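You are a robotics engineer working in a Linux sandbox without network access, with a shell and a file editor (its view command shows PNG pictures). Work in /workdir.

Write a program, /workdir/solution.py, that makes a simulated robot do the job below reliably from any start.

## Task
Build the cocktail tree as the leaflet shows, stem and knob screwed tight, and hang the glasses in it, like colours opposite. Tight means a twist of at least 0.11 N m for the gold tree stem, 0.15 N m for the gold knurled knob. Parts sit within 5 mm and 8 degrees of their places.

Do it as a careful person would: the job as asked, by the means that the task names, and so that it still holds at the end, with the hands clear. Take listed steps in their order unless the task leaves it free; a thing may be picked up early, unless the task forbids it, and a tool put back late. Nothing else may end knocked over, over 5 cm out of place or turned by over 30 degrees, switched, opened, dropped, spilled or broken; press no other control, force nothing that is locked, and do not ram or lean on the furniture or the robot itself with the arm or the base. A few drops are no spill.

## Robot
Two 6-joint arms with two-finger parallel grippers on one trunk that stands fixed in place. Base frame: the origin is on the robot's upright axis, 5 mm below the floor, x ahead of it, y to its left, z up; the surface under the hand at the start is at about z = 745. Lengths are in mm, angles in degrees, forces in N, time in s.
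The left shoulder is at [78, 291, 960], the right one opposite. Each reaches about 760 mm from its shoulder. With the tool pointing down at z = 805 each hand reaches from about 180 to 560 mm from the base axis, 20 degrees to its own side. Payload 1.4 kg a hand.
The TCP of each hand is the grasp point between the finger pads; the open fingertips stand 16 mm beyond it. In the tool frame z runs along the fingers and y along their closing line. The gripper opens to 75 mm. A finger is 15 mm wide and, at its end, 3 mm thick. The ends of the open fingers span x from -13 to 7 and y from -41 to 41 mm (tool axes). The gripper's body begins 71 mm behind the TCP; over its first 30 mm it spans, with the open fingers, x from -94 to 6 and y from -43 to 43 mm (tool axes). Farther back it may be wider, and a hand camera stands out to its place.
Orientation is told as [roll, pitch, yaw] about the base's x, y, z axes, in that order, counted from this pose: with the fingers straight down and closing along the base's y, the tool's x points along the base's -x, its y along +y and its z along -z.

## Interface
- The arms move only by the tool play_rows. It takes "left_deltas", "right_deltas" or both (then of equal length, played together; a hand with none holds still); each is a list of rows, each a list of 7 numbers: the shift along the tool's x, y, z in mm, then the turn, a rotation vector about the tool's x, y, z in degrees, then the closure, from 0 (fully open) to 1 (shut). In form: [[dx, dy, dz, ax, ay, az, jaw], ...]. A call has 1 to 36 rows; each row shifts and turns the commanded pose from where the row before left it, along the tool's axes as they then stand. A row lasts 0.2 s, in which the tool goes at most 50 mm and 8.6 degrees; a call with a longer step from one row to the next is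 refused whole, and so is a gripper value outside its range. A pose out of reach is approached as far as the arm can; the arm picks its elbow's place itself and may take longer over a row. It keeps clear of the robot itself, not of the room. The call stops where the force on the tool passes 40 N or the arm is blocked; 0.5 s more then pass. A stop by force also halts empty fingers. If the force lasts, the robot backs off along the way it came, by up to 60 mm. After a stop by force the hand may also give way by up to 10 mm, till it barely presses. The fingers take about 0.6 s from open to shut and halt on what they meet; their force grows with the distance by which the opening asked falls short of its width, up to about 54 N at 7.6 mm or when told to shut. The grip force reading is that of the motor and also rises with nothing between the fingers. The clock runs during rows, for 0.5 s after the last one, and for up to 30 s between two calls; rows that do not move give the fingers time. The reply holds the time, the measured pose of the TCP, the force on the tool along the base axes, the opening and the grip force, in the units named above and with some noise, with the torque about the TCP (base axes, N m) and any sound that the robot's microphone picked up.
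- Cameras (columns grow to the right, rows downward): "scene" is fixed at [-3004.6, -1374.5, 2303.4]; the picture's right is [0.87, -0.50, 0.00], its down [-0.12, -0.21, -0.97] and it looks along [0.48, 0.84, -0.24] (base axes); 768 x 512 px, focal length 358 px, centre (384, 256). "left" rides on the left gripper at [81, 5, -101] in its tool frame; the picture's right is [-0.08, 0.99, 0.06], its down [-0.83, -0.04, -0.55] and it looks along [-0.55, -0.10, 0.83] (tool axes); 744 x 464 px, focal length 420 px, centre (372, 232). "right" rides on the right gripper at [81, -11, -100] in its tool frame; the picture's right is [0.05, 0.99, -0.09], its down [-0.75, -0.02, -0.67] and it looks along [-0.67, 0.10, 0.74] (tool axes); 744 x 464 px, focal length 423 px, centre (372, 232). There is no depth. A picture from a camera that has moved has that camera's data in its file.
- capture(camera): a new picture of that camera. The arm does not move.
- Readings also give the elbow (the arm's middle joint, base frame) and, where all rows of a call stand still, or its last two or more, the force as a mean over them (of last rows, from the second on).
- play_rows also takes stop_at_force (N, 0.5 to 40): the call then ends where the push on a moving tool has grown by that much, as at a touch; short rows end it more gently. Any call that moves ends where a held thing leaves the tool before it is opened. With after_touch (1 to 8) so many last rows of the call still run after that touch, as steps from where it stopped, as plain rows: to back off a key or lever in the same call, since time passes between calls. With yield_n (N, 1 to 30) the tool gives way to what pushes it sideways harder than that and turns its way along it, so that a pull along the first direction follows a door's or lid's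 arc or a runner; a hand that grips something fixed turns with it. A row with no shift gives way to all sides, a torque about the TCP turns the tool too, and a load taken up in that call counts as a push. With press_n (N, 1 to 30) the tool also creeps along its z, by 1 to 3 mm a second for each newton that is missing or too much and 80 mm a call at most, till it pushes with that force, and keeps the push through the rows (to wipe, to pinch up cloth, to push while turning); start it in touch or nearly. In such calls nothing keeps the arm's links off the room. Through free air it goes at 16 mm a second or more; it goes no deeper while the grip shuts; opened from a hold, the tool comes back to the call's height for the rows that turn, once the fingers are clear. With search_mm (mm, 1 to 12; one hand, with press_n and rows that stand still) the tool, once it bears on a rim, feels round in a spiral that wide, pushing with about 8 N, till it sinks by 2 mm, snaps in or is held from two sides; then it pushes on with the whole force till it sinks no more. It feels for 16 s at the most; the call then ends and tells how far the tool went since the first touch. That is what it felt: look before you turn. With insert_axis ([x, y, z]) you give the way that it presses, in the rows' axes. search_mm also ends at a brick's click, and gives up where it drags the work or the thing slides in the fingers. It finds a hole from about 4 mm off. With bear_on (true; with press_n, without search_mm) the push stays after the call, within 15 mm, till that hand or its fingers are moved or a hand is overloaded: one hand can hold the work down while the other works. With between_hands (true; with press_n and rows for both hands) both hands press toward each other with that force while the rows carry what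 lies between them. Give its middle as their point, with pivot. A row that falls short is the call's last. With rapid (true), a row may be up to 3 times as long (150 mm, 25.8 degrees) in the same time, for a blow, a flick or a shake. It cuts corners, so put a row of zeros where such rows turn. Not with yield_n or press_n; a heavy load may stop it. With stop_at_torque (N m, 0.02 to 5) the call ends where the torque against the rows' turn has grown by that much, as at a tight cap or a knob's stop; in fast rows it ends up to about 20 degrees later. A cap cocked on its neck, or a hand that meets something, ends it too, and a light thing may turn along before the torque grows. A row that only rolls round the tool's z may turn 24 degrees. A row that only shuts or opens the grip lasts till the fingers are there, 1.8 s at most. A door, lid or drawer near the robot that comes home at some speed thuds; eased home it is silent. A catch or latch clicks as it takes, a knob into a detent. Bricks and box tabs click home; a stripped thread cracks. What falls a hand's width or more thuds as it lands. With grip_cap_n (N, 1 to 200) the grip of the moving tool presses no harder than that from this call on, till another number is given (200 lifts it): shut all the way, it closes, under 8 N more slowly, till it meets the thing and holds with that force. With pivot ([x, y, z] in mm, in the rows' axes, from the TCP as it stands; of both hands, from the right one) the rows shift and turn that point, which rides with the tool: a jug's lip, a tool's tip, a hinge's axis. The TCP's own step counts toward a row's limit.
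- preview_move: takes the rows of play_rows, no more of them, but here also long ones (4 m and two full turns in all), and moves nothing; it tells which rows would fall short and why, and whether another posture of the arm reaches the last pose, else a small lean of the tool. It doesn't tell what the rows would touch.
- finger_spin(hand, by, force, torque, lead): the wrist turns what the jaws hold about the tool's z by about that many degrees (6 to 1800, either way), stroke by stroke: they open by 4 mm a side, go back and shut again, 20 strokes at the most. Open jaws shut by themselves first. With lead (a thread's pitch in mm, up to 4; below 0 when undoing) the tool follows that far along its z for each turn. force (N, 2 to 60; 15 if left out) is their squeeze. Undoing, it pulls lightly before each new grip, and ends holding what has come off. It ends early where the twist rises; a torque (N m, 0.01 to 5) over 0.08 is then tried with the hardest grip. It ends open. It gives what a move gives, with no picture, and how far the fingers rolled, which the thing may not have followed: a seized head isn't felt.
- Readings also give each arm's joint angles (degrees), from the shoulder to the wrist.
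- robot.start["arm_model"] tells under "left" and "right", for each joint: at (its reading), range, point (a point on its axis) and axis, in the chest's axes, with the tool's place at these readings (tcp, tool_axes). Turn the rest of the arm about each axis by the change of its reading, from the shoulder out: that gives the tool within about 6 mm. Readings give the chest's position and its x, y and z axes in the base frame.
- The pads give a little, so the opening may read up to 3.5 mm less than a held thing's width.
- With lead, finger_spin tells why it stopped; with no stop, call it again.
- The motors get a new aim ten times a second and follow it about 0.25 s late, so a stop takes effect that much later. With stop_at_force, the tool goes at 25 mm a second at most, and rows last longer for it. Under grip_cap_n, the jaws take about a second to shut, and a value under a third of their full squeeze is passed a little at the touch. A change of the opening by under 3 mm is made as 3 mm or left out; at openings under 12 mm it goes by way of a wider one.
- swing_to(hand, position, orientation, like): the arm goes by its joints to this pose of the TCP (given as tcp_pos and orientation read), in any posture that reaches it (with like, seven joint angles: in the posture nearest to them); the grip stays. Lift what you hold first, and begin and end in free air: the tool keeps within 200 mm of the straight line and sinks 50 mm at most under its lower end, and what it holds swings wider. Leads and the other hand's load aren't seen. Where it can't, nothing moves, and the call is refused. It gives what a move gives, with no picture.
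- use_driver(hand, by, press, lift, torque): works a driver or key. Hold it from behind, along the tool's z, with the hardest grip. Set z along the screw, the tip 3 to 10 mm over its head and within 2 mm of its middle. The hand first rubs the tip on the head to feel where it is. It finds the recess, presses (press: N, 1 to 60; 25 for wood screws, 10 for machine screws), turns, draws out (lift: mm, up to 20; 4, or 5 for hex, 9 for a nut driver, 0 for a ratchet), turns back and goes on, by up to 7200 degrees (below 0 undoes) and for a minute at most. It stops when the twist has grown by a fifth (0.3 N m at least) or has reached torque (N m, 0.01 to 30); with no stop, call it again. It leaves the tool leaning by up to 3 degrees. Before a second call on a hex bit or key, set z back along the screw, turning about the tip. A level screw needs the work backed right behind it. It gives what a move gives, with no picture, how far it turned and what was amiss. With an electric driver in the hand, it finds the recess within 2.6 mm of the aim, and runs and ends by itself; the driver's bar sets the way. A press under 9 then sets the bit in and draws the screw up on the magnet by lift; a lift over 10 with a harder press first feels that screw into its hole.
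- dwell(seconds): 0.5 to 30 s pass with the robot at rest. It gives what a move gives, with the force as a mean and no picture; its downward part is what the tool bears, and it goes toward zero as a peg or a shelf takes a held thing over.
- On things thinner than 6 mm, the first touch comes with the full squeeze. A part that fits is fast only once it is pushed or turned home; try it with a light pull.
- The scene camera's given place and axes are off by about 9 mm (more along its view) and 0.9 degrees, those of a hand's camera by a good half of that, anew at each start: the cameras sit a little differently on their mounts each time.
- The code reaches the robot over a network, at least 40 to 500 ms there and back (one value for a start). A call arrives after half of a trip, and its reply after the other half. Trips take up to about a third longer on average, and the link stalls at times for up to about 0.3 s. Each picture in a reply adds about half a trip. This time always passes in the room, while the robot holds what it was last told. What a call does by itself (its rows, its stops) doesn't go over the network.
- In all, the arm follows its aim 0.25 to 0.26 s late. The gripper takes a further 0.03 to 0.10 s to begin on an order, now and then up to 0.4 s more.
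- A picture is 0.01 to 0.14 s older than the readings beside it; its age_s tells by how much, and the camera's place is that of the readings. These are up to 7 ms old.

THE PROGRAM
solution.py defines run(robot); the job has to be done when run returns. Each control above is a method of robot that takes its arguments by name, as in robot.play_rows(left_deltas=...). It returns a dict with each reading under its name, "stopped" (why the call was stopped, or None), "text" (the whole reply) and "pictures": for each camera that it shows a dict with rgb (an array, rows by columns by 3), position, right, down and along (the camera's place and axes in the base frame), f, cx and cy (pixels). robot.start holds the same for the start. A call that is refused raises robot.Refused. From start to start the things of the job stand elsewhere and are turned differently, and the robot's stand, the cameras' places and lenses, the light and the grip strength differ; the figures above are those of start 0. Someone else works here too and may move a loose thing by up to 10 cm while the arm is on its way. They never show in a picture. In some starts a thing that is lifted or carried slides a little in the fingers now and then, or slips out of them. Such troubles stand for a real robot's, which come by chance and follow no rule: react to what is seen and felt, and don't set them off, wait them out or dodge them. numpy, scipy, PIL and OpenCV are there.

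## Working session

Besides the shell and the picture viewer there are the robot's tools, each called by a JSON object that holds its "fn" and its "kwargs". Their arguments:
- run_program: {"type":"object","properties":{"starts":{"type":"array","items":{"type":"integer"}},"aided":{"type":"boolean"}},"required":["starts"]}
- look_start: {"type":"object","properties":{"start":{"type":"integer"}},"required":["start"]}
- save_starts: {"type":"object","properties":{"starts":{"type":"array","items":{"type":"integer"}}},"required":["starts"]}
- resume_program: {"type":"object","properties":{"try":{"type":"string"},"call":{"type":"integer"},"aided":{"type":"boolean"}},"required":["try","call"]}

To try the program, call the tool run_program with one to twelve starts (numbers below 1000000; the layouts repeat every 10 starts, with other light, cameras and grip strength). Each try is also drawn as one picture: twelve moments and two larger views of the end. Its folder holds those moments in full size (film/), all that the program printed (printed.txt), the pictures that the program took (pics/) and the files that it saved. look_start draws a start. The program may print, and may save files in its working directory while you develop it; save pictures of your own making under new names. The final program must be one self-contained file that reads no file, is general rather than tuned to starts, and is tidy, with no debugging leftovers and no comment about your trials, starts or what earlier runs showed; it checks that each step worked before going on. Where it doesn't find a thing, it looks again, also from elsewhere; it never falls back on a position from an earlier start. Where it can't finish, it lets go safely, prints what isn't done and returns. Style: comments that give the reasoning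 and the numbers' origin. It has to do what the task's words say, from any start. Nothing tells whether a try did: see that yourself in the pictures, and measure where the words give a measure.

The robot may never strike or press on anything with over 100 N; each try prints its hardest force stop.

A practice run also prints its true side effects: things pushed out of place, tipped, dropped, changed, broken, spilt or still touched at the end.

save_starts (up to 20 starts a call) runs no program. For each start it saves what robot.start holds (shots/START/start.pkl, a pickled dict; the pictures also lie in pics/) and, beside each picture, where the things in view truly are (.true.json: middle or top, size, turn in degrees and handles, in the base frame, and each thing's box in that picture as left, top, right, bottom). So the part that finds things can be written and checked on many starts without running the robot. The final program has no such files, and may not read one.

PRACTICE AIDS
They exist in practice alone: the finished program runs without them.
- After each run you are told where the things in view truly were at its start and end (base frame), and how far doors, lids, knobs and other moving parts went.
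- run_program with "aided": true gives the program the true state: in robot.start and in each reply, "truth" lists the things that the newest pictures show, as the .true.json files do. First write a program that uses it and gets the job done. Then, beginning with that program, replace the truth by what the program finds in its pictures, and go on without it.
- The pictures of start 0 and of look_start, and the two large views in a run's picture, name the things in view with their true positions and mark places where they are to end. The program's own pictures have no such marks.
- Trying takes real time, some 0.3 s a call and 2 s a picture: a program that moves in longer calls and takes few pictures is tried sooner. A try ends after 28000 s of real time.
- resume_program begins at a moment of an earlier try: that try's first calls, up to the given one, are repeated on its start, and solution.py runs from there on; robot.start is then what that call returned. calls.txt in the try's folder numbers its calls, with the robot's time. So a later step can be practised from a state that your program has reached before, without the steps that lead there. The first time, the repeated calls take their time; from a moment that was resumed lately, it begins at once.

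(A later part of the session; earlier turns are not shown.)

View /tmp/m.png

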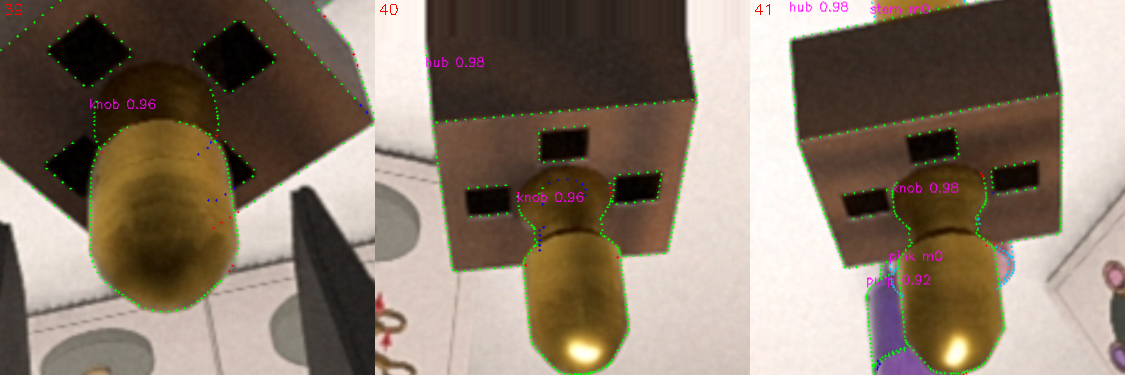

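```bash
cd /workdir; wc -l src/*.py; cat src/j_build.py
```

```text
   102 src/a_base.py
   113 src/b_shape.py
    86 src/c_parts.py
   166 src/d_vision.py
   154 src/e_arm.py
   452 src/f_world.py
   227 src/g_motion.py
   312 src/h_plan.py
   239 src/i_handling.py
   377 src/j_build.py
  2228 total
# ======================================================================================================
# Building the tree
# ======================================================================================================

CROWN = Shape().add_turned([(130, 160), (130, 240)], GOLD).add_turned([(30, 0), (30, 160)], GOLD)  # a finished tree
SLOTS = [("stem", 0), ("hub", 0), ("knob", 0), *itertools.product(("branch", "glass"), range(4))]
SETBACKS = 8


class Builder(Handler):
    def __init__(self, robot):
        super().__init__(robot)
        self.tree, self.site, self.screwer = {}, None, None

    @property
    def foot(self):
        return self.world.loose(FOOT)[0]

    # ---- the building site

    def fence_in(self):
        """Everything needed lies in the hull of the parts and the robot; the leaflet stands somewhere behind it."""
        points = [apply(t.T, t.kind.skin) for t in self.world.loose()] + [box((0, 330), (-650, 650), [0])]
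        edges = ConvexHull(np.vstack(points)[:, :2]).equations
        self.world.fence = edges[edges[:, 0] > 0.4] - [0, 0, 45]

    def choose_site(self):
        """A hand can point straight down at the knob only about 400 mm from its arm's base: the foot goes there."""
        world, start = self.world, self.foot.T[:3, 3]
        grid = box(range(290, 540, 10), range(-560, 561, 15), [world.height])
        way = grid - start
        cost = np.interp(norm(way, axis=1), (0, 14, 15, 1200), (0, 0.2, 2.5, 22))
        cost += np.clip(100 - world.table_margin(grid), 0, None) / 10
        cost[world.table_margin(grid) < 55] = np.inf
        for thing in world.loose():
            if thing.kind is not FOOT:
                offsets = (apply(thing.T, thing.kind.bulk[::15]) - start) * [1, 1, 0]
                along = np.clip(offsets @ way.T / (norm(way, axis=1) ** 2 + 1), 0, 1)
                gaps = np.where(along > 0, norm(offsets[:, None] - along[..., None] * way, axis=-1), np.inf).min(0) - 90
                # The rest has to stay where it is; parts can be moved aside.
                cost += 100 * (gaps < 8) + (gaps < 30) if thing.kind is REST else 2.0 * (gaps < 15)
        costs = [cost + np.interp(norm((grid - arm.base)[:, :2], axis=1), (280, 350, 390, 420, 470, 480),
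                                  (30, 0, 0, 2, 12, 1000)) for arm in self.arms]
        a, index = np.unravel_index(np.argmin(costs), (2, len(grid)))
        self.screwer, self.site = self.arms[a], grid[index]
        world.reserved = [(self.site, 150)] + [(at, 105) for at in np.linspace(start, self.site, 8)]

    def in_the_way(self):
        """The parts that lie in the foot's path or, once it has arrived, that the growing tree would cut off."""
        world, start = self.world, self.foot.T[:3, 3]
        way = (self.site - start) * [1, 1, 0]
        for thing in sorted(world.loose(*PARTS), key=world.remoteness):
            offsets = (apply(thing.T, thing.kind.skin) - start) * [1, 1, 0]
            along = np.clip(offsets @ way / (way @ way + 1), 0, 1)
            if norm(way) > 15 and (norm(offsets - np.outer(along, way), axis=1)[along > 0] < 102).any():
                yield thing
            elif norm(way) <= 15 and thing.kind is not STEM and not self.in_reach(thing, thing.T):
                yield thing

    def best_grasp(self, thing, T, crowned):
        """(cost, arm, tool) for the thing at T if no other loose part were there, but perhaps the finished tree."""
        best = (np.inf,)
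        for arm in self.arms:
            obstacles = Obstacles(self.world, arm, self.world.loose(*PARTS) + [thing], other_arm=False)
            obstacles.bodies += [(CROWN, pose(p=self.site), 5)] * crowned
            grasps, costs = taking(obstacles, thing.kind, squared_up(thing.kind, T))
            tool = squared_up(thing.kind, T) @ grasps.tools[np.unravel_index(costs.argmin(), costs.shape)]
            best = min(best, (costs.min(), arm, tool), key=lambda entry: entry[0])
        return best

    def in_reach(self, thing, T):
        return self.best_grasp(thing, T, True)[0] < 4

    def set_aside(self, thing):
        def places():
            stops = table_stops(self.world, thing)
            for stop in stops:  # a part that is left the wrong way up will have to be moved once more
                stop.cost, stop.suits = 0.9 * MOVE_COST * (stop.rest[2, 2] < 0.9), functools.partial(self.in_reach, thing)
            return [stop for stop in stops if norm(apply(stop.rest, thing.kind.shape.middle) - origin) > 40]

        origin = thing.middle
        arm, stop, tool = self.fetch(thing, places, self.arms, "")
        self.put_down(arm, stop, tool)

    def make_way(self, thing, asking=()):
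        """Helps a part for which no chain of picks and puts is found."""
        if thing.parent in self.arms:
            return self.lay_down(thing.parent)
        cost, *grasp = self.best_grasp(thing, thing.T, False)
        if np.isfinite(cost):
            arm, tool = grasp
            for other in self.world.loose(*PARTS):
                alone = Obstacles(self.world, arm, other_arm=False, slack=100)
                alone.bodies = [(other.kind.shape, other.T, 0)]
                if other not in (thing, *asking) and alone.of_postures(arm.joints_for(tool)[None], 60)[0] < 8:
                    try:
                        return self.set_aside(other)
                    except NoWay:
                        return self.make_way(other, (thing, *asking))
        return self.draw_nearer(thing)

    def draw_foot(self):
        """Slides the foot, which is too heavy to lift, to the site by its stud."""
        world, foot, grasps = self.world, self.foot, GRASPS[FOOT]
        best = (np.inf,)
        for arm, share in itertools.product(self.arms, (1, 0.6, 0.3)):
            end = shifted(foot.T, share * (self.site - foot.T[:3, 3]) * [1, 1, 0])
            obstacles = Obstacles(world, arm, [foot], other_arm=False)
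            onward = grasp_costs(obstacles, grasps, end) + grasps.cost[:, None] + 20 * (1 - share)
            total = (onward + grasp_costs(obstacles, grasps, foot.T)).min()
            best = min(best, (total, arm, onward, end), key=lambda entry: entry[0])
        if np.isinf(best[0]):
            raise Trouble("the foot's stud is out of reach")
        _, arm, onward, end = best
        self.approach(arm, foot, onward)
        self.shut(arm, grasps.force)
        begin = arm.T
        way = end[:3, 3] - foot.T[:3, 3]
        goal = begin[:3, 3] + way + 6 * unit(way)  # under this pull the hand is read some 6 mm ahead of where it is
        # The joints are so soft that the aim runs 50 mm or more ahead before the foot follows.
        for _ in range(12 + int(norm(way) / 8)):
            left = goal - arm.T[:3, 3]
            if left @ unit(way) < 3 or arm.opening < 3 or norm(step_between(arm.read, arm.aim)[:3]) > 130:
                break
            self.freely(arm, [shifted(arm.aim, unit(left) * np.clip(norm(left), 8, 24) * k / 4) for k in (1, 2, 3, 4)])
        self.relax(arm)
        world.shove(foot, step_between(begin, arm.T)[:3] * [1, 1, 0], 3 if arm.opening > 3 else 30)
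        self.withdraw(arm, grasps.width[0])
        self.look(arm)

    # ---- fitting parts

    def seat(self, slot):
        """The thing that carries a slot of the tree, and the slot's pose on it."""
        name, k = slot
        if name == "stem":
            return self.foot, pose(p=Z * BOSS_TOP)
        stem = self.tree["stem", 0]
        if name == "hub":  # with a corner toward the arm, no branch points straight at it or away from it
            outward = (stem.T[:3, 3] - self.screwer.base) * [1, 1, 0]
            return stem, pose(frame(Z, stem.T[:3, :3].T @ outward) @ rot(45 * Z), Z * COLLAR_TOP)
        if name == "knob":
            return stem, pose(p=Z * (COLLAR_TOP + HUB_HEIGHT))
        if name == "branch":
            return self.tree["hub", 0], pose(rot(90 * k * Z)) @ pose(p=(SOCKET_RADIUS, 0, HUB_HEIGHT))
        return self.tree["branch", k], pose(p=RING_MIDDLE - Z * GLASS_SINKS)

    def place_of(self, slot):
        parent, local = self.seat(slot)
        return parent.T @ local

    def height_over(self, thing, slot):
        return (inv(self.place_of(slot)) @ thing.T)[2, 3]

    def steer(self, arm, T, within):
        """Brings the load to T. Small turns are left alone, since each one upsets the position again."""
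        for _ in range(9):
            load = arm.held.T
            step = step_between(load, self.aligned(arm, arm.T, T) @ arm.held.local)
            while np.isinf(reach_cost(arm.joints_for(nudged(load, step) @ inv(arm.held.local)))) and norm(step[3:]) < 12:
                step[3:] += np.cross(unit((T[:3, 3] - arm.base) * [1, 1, 0]), Z)  # lean outward to reach it
            step[3:] *= norm(step[3:]) > 1.2
            if norm(step[:2]) < within and abs(step[2]) < 1.5 and not step[3:].any():
                break
            step[:3] *= 0.8 if norm(step[:3]) < 3 else 1
            self.move(arm, nudged(load, step) @ inv(arm.held.local), 6)

    def insert(self, arm, slot, tool, entry, seated, within):
        """Lowers the load onto its seat. It meets its pin or hole `entry` above that, and can sink to `seated`."""
        thing, (parent, _) = arm.held, self.seat(slot)
        self.go(arm, self.hover(arm, tool, up=entry + 12))
        marks = apply(thing.T, thing.kind.skin[thing.kind.skin[:, 2] < 30])
        marks = np.vstack([marks, apply(self.place_of(slot), circle(len(marks)) * 20)])
        watcher = self.inspect(marks, (200, 240, 290, 350, 430), (20, 27, 35, 45), [thing, parent])
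        for attempt in range(8):
            # If the aim was true and it still does not go in, the pictures are a little off: try all round.
            aside = rot(137 * attempt * Z) @ X * 0.4 * attempt * (attempt > 1)
            for _ in range(3):
                self.check_hold(arm, watcher)
                T = shifted(self.place_of(slot), aside + Z * (entry + 3))
                far = norm((T - thing.T)[:2, 3]) > 2 + 2 * within
                self.steer(arm, T, 2 * within if far else within)
                if not far:
                    break
            above = arm.aim
            if self.press_home(arm, slot, entry, seated):
                return watcher
            self.freely(arm, [nudged(arm.aim, step_between(arm.aim, above) * (k + 1) / 5) for k in range(5)])
        raise Trouble(f"the {thing.kind.name} does not go onto its seat")

    def press_home(self, arm, slot, entry, seated):
        """Aims below the seat; the arm then presses with about 0.4 N for each mm that it cannot go."""
        def sink(by):
            count = int(by / 3) + 1
            self.freely(arm, [shifted(arm.aim, -Z * by * (k + 1) / count) for k in range(count)])
            return self.height_over(arm.held, slot)

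        height = sink(self.height_over(arm.held, slot) - max(seated - 6, entry - 12))
        if height > entry - 3.5:
            return False
        for push in range(4):
            if height < seated + 1.2 and (push or entry - seated < 9):
                return True
            if push:  # rocking frees a part that has wedged
                at = inv(arm.T) @ arm.held.T
                self.freely(arm, [arm.aim @ at @ pose(rot(2.5 * axis)) @ inv(at) for axis in circle(4)] + [arm.aim])
            height = sink(7 if push else min(height - seated + 6, 24))
        return height < seated + 2

    def let_go(self, arm, slot, lift=0.0):
        parent, local = self.seat(slot)
        thing, arm.held = arm.held, None
        self.world.attach(thing, parent, shifted(local, Z * lift), spread(2, (3, 3, 6)))
        self.tree[slot] = thing

    def verify(self, slot, since):
        """Makes sure, by two pictures later than `since`, that a part sits in its slot; else takes it for loose."""
        world, thing, (_, local) = self.world, self.tree[slot], self.seat(slot)
        for _ in range(4):
            off = inv(local) @ thing.local
            fine = norm(off[:3, 3]) < 3.5 and angle_between(off[:3, 2], Z) < 6  # the task allows 5 mm and 8 degrees
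            if len(thing.seen_from) >= since + 2 + (not fine):
                break
            self.look_anew(thing, elevations=(28, 38, 20, 50))
        if len(thing.seen_from) > since and fine:
            return world.pin(thing, local[:3, 3], 1.0 if thing.kind in GLASSES else 0.4)
        del self.tree[slot]
        world.attach(thing, world.table, inv(world.table.T) @ thing.T, spread(3, 4))
        if len(thing.seen_from) == since:
            self.lost_at = thing.middle
            world.forget(thing)
        raise Trouble(f"the {thing.kind.name} does not sit in its place")

    def fit(self, slot, thing, entry, within):
        """Puts the hub, a branch or a glass into its slot."""
        arm, _, tool = self.fetch(thing, lambda: [Stop(self.place_of(slot))], self.arms, "seat")
        watcher = self.insert(arm, slot, tool, entry, 0, within)
        since = len(thing.seen_from)
        self.let_go(arm, slot)
        self.relax(arm)
        self.withdraw(arm, arm.opening)
        self.look(arm)
        if watcher:
            self.look(watcher)
        self.verify(slot, since)

    # ---- screwing

    def over_axis(self, arm, T, rolls):
        """Tool poses that pinch T's origin from above at the rolls, leaning outward no more than the reach asks."""
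        outward = unit((T[:3, 3] - arm.base) * [1, 1, 0])
        leans = np.array([rot(lean * np.cross(outward, Z)) for lean in np.arange(0, 14, 0.5)])
        R = leans @ np.array([rot(roll * Z) @ frame(-Z, -outward) for roll in rolls])[:, None]
        R = swing(Z, self.foot.T[:3, 2]) @ R
        tools = poses(R, T[:3, 3] - R @ SPIN_PINCH)
        fine = np.isfinite(reach_cost(arm.joints_for(tools)))
        if not fine.any(1).all():
            raise Trouble("the tree is too far away for screwing")
        return tools[np.arange(len(tools)), fine.argmax(1)]

    def roll_of(self, arm):
        inward = unit((arm.base - arm.T[:3, 3]) * [1, 1, 0])
        return np.arctan2(np.cross(inward, arm.T[:3, 0])[2], inward @ arm.T[:3, 0]) / DEG

    def stroke(self, arm, T, to, step, **options):
        roll = self.roll_of(arm)
        rolls = np.linspace(roll, to, 2 + int(abs(to - roll) / step))
        return self.play(arm, list(Posture(arm, arm.joints_for(self.over_axis(arm, T, rolls))).tool), **options)

    def screw(self, slot, thing, entry, thread, lead, grip_height, width):
        arm, _, _ = self.fetch(thing, lambda: [Stop(self.place_of(slot))], [self.screwer], "spin")

        def pinch(lift):
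            return self.place_of(slot) @ pose(p=Z * (grip_height + lift))

        tool = self.aligned(arm, self.over_axis(arm, pinch(0), [85])[0], self.place_of(slot))
        watcher = self.insert(arm, slot, tool, entry, thread, 0.8)
        lift = apply(inv(pinch(0)) @ arm.T, SPIN_PINCH)[2]
        self.stroke(arm, pinch(lift - 3), -90, 7)  # the first half turn makes the thread catch
        self.let_go(arm, slot, thread)
        for stroke in range(1, 20):
            lift = max(0.0, thread - stroke * lead / 2)
            self.open(arm, opening_for(width))
            self.stroke(arm, pinch(lift + 1), 90, 15, rapid=True)
            self.shut(arm, 25)
            if arm.opening < width - 8:
                raise Trouble(f"the {thing.kind.name} fell off")
            for roll in range(70, -91, -20):
                self.stroke(arm, pinch(lift + 1), roll, 7.5)
                if arm.twist > 0.2:
                    break
            if arm.twist > 0.2:
                break
        thing.local, since = self.seat(slot)[1], len(thing.seen_from)
        self.tighten(arm, watcher)
        self.relax(arm)
        self.withdraw(arm, width)
        if ("hub", 0) in self.tree:
            self.world.loosen(self.tree["hub", 0], spread(0, (0, 0, 25)))
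        self.look(arm)
        self.verify(slot, since)

    def tighten(self, arm, watcher):
        pass

    # ---- the job

    def due(self):
        """The next slot in the leaflet's order and the kinds that may go there; (None, None) if there is none."""
        free = [slot for slot in SLOTS if slot not in self.tree]
        if not free:
            return None, None
        name = free[0][0]
        # The far side comes first, while nothing is in the way.
        slot = max((s for s in free if s[0] == name),
                   key=lambda s: min(norm(self.place_of(s)[:3, 3] - arm.base) for arm in self.arms))
        if name != "glass":
            return slot, [kind for kind in KINDS if kind.name == name]
        hung = [((k - slot[1]) % 2 == 0, thing.kind) for (name, k), thing in self.tree.items() if name == "glass"]
        return slot, [kind for kind in GLASSES if all(opposite == (other is kind) for opposite, other in hung)]

    def next_step(self):
        """Does whatever is due next. Returns False once nothing is."""
        world, (slot, kinds) = self.world, self.due()
        if slot is None:
            return False
        held = [arm.held for arm in self.arms if arm.held]
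        if held and held[0].kind not in kinds:
            self.set_aside(held[0])
            return True
        if set(world.lacking()) - {REST} or self.site is None:
            self.survey(near=self.lost_at)
            self.lost_at = None
            self.fence_in()
        if slot[0] == "stem":
            self.choose_site()
            for thing in self.in_the_way():
                self.set_aside(held[0] if held else thing)
                return True
            if norm((self.site - self.foot.T[:3, 3])[:2]) > 15:
                self.set_aside(held[0]) if held else self.draw_foot()
                return True
            world.reserved = [(self.site, 150)]
        thing = held[0] if held else min(world.loose(*kinds), key=world.remoteness)
        if slot[0] == "stem":
            self.screw(slot, thing, 11, 5, 1.25, 119, 36)
        elif slot[0] == "knob":
            self.screw(slot, thing, 9, 4, 1.0, 28, 22.2)
        else:
            self.fit(slot, thing, *{"hub": (35, 1.0), "branch": (PEG_LENGTH, 0.6), "glass": (GLASS_SINKS, 1.5)}[slot[0]])
        return True

    def build(self):
        for arm in self.arms:
            self.world.see(arm, self.robot.start["pictures"][arm.name])
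        setbacks = []
        while setbacks.count(len(self.tree)) < SETBACKS:
            try:
                try:
                    if not self.next_step():
                        break
                except NoWay as trouble:
                    self.make_way(trouble.thing)
            except Trouble as trouble:
                self.setback(trouble)
                setbacks.append(len(self.tree))
        for arm in self.arms:
            self.park(arm)

    def setback(self, trouble):
        print(f"Setback: {trouble}.")
        if self.attempted is not None:
            self.world.unlucky.append(self.attempted)


def run(robot):
    Builder(robot).build()
```

```bash
cd /workdir; cat src/i_handling.py
```

```text
# ======================================================================================================
# Looking, picking and putting down
# ======================================================================================================

PARKED = np.array([-15, -25, 100, 65, 90, 0.0])  # the hand high over its own side


class Handler(Rig):
    def __init__(self, robot):
        super().__init__(robot)
        self.attempted, self.lost_at = None, None

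    def park(self, arm):
        if not norm(arm.joints(arm.read) - PARKED) < 8:
            self.travel(arm, PARKED)

    def go(self, arm, T):
        """Travels to the true pose T, with the other arm out of the way."""
        self.park(self.other(arm))
        self.travel(arm, arm.joints_for(T))

    def viewpoint(self, arm, marks, distances, elevations, subjects, shunned):
        """The best (cost, joints) from which the arm's camera sees the marks, away from the shunned eye points."""
        # The clear part of the picture lies between its top edge, 29 degrees from its middle, and the fingertips.
        slant = (angle_between(arm.camera.local[:3, 2], Z) - 29 + 36) / 2
        sight, tools, costs = rot(-slant * Y) @ Z, [], []
        for azimuth, (i, distance), (k, elevation) in itertools.product(
                range(-170, 180, 10), enumerate(distances), enumerate(elevations)):
            R = rot(azimuth * Z) @ rot((elevation + slant - 90) * Y) @ DOWN
            tools.append(pose(R, marks.mean(0) - R @ (distance * sight + arm.camera.local[:3, 3])))
            costs.append(0.7 * (i + k))
        joints, eyes = arm.joints_for(np.array(tools)), carried(np.array(tools), arm.camera.local[None, :3, 3])[:, 0]
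        costs += 2 * reach_cost(joints) + np.nan_to_num(norm((joints - arm.joints(arm.read)) * LEVER, axis=1)) / 900
        for eye in shunned:
            costs += 4 * np.clip(1 - norm(eyes - eye, axis=1) / 150, 0, 1)
        obstacles, best = Obstacles(self.world, arm, other_arm=self.other(arm).held is not None), (np.inf, None)
        screens = [(shape, inv(T)) for shape, T, _ in obstacles.bodies if all(norm(T - t.T) > 0 for t in subjects)]
        order = np.argsort(costs)[:np.isfinite(costs).sum()]
        for batch in np.array_split(order, len(order) // 30 + 1):
            batch = batch[costs[batch] < best[0]]
            for index in batch[obstacles.of_postures(joints[batch], 75) > TRAVEL_MARGIN + 2] if len(batch) else ():
                hidden = np.any([shape.entry(apply(T, eyes[index]), apply(T, marks)) < 1 for shape, T in screens], axis=0)
                best = min(best, (costs[index] + 8 * hidden.mean(), joints[index]), key=lambda entry: entry[0])
        return best

    def inspect(self, marks, distances=(260, 330, 420), elevations=(62, 50, 74, 38, 28), subjects=(), shunned=()):
        """Takes a picture of some points with the empty hand that is best placed for it; returns that arm."""
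        choices = [(*self.viewpoint(arm, np.atleast_2d(marks), distances, elevations, subjects, shunned), arm)
                   for arm in self.arms if not arm.held]
        cost, joints, arm = min(choices, key=lambda entry: entry[0])
        if np.isinf(cost):
            return None
        if not self.other(arm).held:
            self.park(self.other(arm))
        arm.jaw = 0.0  # what matters then shows between the fingers
        self.travel(arm, joints)
        self.look(arm)
        return arm

    def look_anew(self, thing, **view):
        self.inspect(apply(thing.T, thing.kind.skin), subjects=[thing], shunned=thing.tried_from[-4:], **view)

    def survey(self, kinds=KINDS, near=None):
        """Looks over the table, from ever new places, until all things of the kinds are found."""
        world = self.world
        places = [(x, side * y) for x, y in ((360, 260), (330, 40), (380, 520), (560, 330), (560, 80), (220, 130),
                                             (560, 600), (720, 180), (720, 450), (230, 420), (330, 720))
                  for side in (1, -1)]
        if near is not None:
            places = [near[:2], near[:2] - [70, 0]] + sorted(places, key=lambda place: norm(place - near[:2]))
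        for place in places:
            for _ in range(4):
                unsure = [t for t in world.things if t.kind in world.lacking() and t.kind in kinds and t.parent is
                          world.table and (not t.confirmed or t.misses) and len(t.tried_from) < len(t.seen_from) + 3]
                if unsure and world.pictures > 5:
                    self.look_anew(min(unsure, key=lambda t: norm(t.middle[:2])))
            if not set(kinds) & set(world.lacking()) and world.pictures > 5:
                return True
            self.inspect(np.array([*place, world.height]), distances=(360, 300, 440))
        return not set(kinds) & set(world.lacking())

    def hover(self, arm, T, up=0.0, back=0.0):
        """T raised or backed off as asked. Where the arm cannot do that, the tool leans outward or goes less far."""
        outward = np.cross(unit((T[:3, 3] - arm.base) * [1, 1, 0]), Z)
        for share, lean in itertools.product((1, 0.8, 0.6, 0.4), (0, 3, 6, 10)):
            there = nudged(backed_off(T, share * back), np.r_[share * up * Z, lean * outward])
            if np.isfinite(reach_cost(arm.joints_for(there))):
                return there
        raise Trouble(f"the {arm.name} arm has no room to approach")

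    def approach(self, arm, thing, onward):
        """Sets the open fingers round a thing in the best of the ways with a finite onward cost; returns that way."""
        for _ in range(3):
            thing.local = squared_up(thing.kind, thing.local)
            obstacles = Obstacles(self.world, arm, [thing], other_arm=False)
            grasps, costs = taking(obstacles, thing.kind, thing.T, np.isfinite(onward).any(1))
            costs = costs + onward
            way, symmetry = np.unravel_index(costs.argmin(), costs.shape)
            if np.isinf(costs[way, symmetry]):
                raise Trouble(f"the {thing.kind.name} cannot be taken as planned")
            planned = self.attempted = thing.T @ grasps.tools[way, symmetry]
            arm.jaw = 1 - max(opening_for(grasps.width[way]), 45) / 75
            self.go(arm, self.hover(arm, planned, back=BACK_OFF + 12))
            self.look(arm)  # someone may have moved it meanwhile
            if thing.seen_in != self.world.pictures:
                self.freely(arm, self.line(arm, self.hover(arm, arm.T, up=25, back=40), 25))
                self.look(arm)
            if thing.seen_in != self.world.pictures:
                thing.misses, self.lost_at = max(1, thing.misses), thing.middle
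                raise Trouble(f"the {thing.kind.name} is not where it was")
            tool = thing.T @ grasps.tools[way, symmetry]
            if norm(step_between(planned, tool)) < 9:
                arm.jaw = 1 - opening_for(grasps.width[way]) / 75
                self.move(arm, self.hover(arm, tool, back=22), within=2.5)
                self.move(arm, tool, 8, within=1.3)
                return way
        raise Trouble(f"the {thing.kind.name} does not stay put")

    def pick(self, arm, thing, onward):
        grasps = GRASPS[thing.kind]
        thing.way = self.approach(arm, thing, onward)
        width, local = grasps.width[thing.way], inv(arm.T) @ thing.T
        self.shut(arm, grasps.force)
        if not width - 5 < arm.opening < width + 5:  # the pads give by up to 3.5 mm
            self.withdraw(arm, width)
            raise Trouble(f"the fingers did not close properly on the {thing.kind.name}")
        # The closing fingers centre the thing and turn it square to them; the rest of its pose stays as it was.
        meant = min((inv(tool) for tool in grasps.tools[thing.way]), key=lambda T: norm(step_between(T, local)))
        off = local @ inv(meant)
        local = pose(rot(rotvec(off) * Y), off[:3, 3] * [1, 0, 1]) @ meant
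        arm.held = thing
        self.world.attach(thing, arm, local, self.play_in_fingers(local, 1))
        self.move(arm, self.hover(arm, arm.T, up=LIFT), 8)
        self.check_hold(arm)

    @staticmethod
    def play_in_fingers(local, scale):
        """Covariance of a held thing's pose: it slides and swivels between the pads, but hardly across them."""
        about_pads = step_map(np.eye(3), local[:3, 3] - 5 * Z)
        return scale ** 2 * about_pads @ spread((1.5, 0.6, 1.5), (1.5, 4, 1.5)) @ about_pads.T

    def check_hold(self, arm, watcher=None):
        """Makes sure that the hand still has its load, and sees how it sits."""
        thing = arm.held
        if arm.opening < GRASPS[thing.kind].width[thing.way] / 2 - 2:
            arm.held = None
            self.world.forget(thing)
            self.lost_at = arm.T[:3, 3]
            raise Trouble(f"the {thing.kind.name} slipped out of the fingers")
        self.world.loosen(thing, self.play_in_fingers(thing.local, 0.3))
        self.look(arm)
        if watcher:
            self.look(watcher)

    def tool_for(self, arm, T):
        """The best tool pose that has the load at T, or None."""
        grasps = GRASPS[arm.held.kind].with_actual(arm.held, others=False)
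        costs = grasp_costs(Obstacles(self.world, arm, other_arm=False, slack=2), grasps, T)[0]
        return T @ grasps.tools[0, costs.argmin()] if np.isfinite(costs.min()) else None

    @staticmethod
    def aligned(arm, tool, T):
        """The tool pose near the given one that has the load, as it now sits in the hand, at T."""
        load = tool @ arm.held.local
        if arm.held.kind.shape.is_round:
            T = pose(swing(load[:3, 2], T[:3, 2]) @ load[:3, :3], T[:3, 3])
        else:
            T = min(T @ GRASPS[arm.held.kind].symmetries, key=lambda option: norm(step_between(option, load)[3:]))
        return T @ inv(arm.held.local)

    def withdraw(self, arm, width):
        self.open(arm, opening_for(max(width, arm.opening)))
        self.move(arm, self.hover(arm, arm.T, back=BACK_OFF), 12)

    def put_down(self, arm, stop, tool):
        world, thing = self.world, arm.held
        release, rest = (inv(world.table.T) @ T for T in (stop.release, stop.rest))
        self.go(arm, self.hover(arm, tool, up=LIFT))
        self.check_hold(arm)
        if room_around(world, apply(stop.rest, thing.kind.skin), [thing]).min() < 6:
            raise Trouble(f"the place for the {thing.kind.name} is no longer free")
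        tool = self.aligned(arm, tool, world.table.T @ release)
        self.move(arm, shifted(tool, 6 * Z), 10, within=2)
        self.move(arm, shifted(tool, -4 * Z), 3)  # the soft joints take up what is too much
        arm.held = None
        world.attach(thing, world.table, rest, spread((6, 6, 1), (2, 2, 8)))
        self.withdraw(arm, arm.opening)
        self.look(arm)

    def fetch(self, thing, goals, arms, role):
        """Gets a thing into a hand that can bring it to one of the goals. Returns the arm, the goal and the tool pose."""
        for _ in range(6):
            stops = goals()
            leg = plan_leg(self.world, thing, stops, arms, role)
            if leg is None:
                raise NoWay(thing)
            if not leg.arm.held:
                self.pick(leg.arm, thing, leg.onward)
            tool = self.attempted = self.tool_for(leg.arm, leg.stop.release)
            if tool is not None:
                if leg.stop in stops:
                    return leg.arm, leg.stop, tool
                self.put_down(leg.arm, leg.stop, tool)
        raise Trouble(f"the {thing.kind.name} would not come right in the hand")

    def lay_down(self, arm):
        """Puts the load on the nearest free place as it hangs in the fingers, and lets it settle as it will."""
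        world, thing = self.world, arm.held
        grid = box(range(220, 640, 30), range(-720, 721, 30), [world.height])
        room = np.minimum(room_around(world, grid, [thing]), thing.kind.shape.radius + 30)
        for spot, yaw in itertools.product(grid[np.argsort(norm(grid - thing.middle, axis=1) - 10 * room)[:60]],
                                           (0, 45, -45, 90, -90)):
            R = rot(yaw * Z) @ thing.T[:3, :3]
            stop = Stop(pose(R, spot - [*(R @ thing.kind.shape.middle)[:2], (thing.kind.shape.points @ R[2]).min()]))
            tool = self.attempted = self.tool_for(arm, stop.release)
            if tool is not None:
                return self.put_down(arm, stop, tool)
        raise Trouble(f"there is no place to put the {thing.kind.name} down")

    def draw_nearer(self, thing):
        """Hooks the shut fingertips over a part that lies too far away for a grasp, and draws it over the table."""
        arm = self.world.nearest_arm(thing.middle)
        arm.jaw = 0.4
        self.go(arm, self.hover(arm, plan_hook(self.world, arm, thing)[0], up=45))
        self.look(arm)
        if thing.misses:
            raise Trouble(f"the {thing.kind.name} is not where it was")
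        tool, pull = plan_hook(self.world, arm, thing)
        arm.jaw, self.attempted = 0.98, tool
        self.go(arm, self.hover(arm, tool, up=22))
        self.move(arm, shifted(tool, 14 * Z), 8, within=2)
        self.move(arm, shifted(tool, -4 * Z), 4)  # about 2 N
        self.freely(arm, [shifted(arm.aim, pull * (k + 1) / 20) for k in range(20)])
        self.relax(arm)
        self.world.shove(thing, (arm.T[:3, 3] - tool[:3, 3]) * [0.8, 0.8, 0], 15)
        self.move(arm, self.hover(arm, arm.T, up=50), 10)
        self.look_anew(thing)
```

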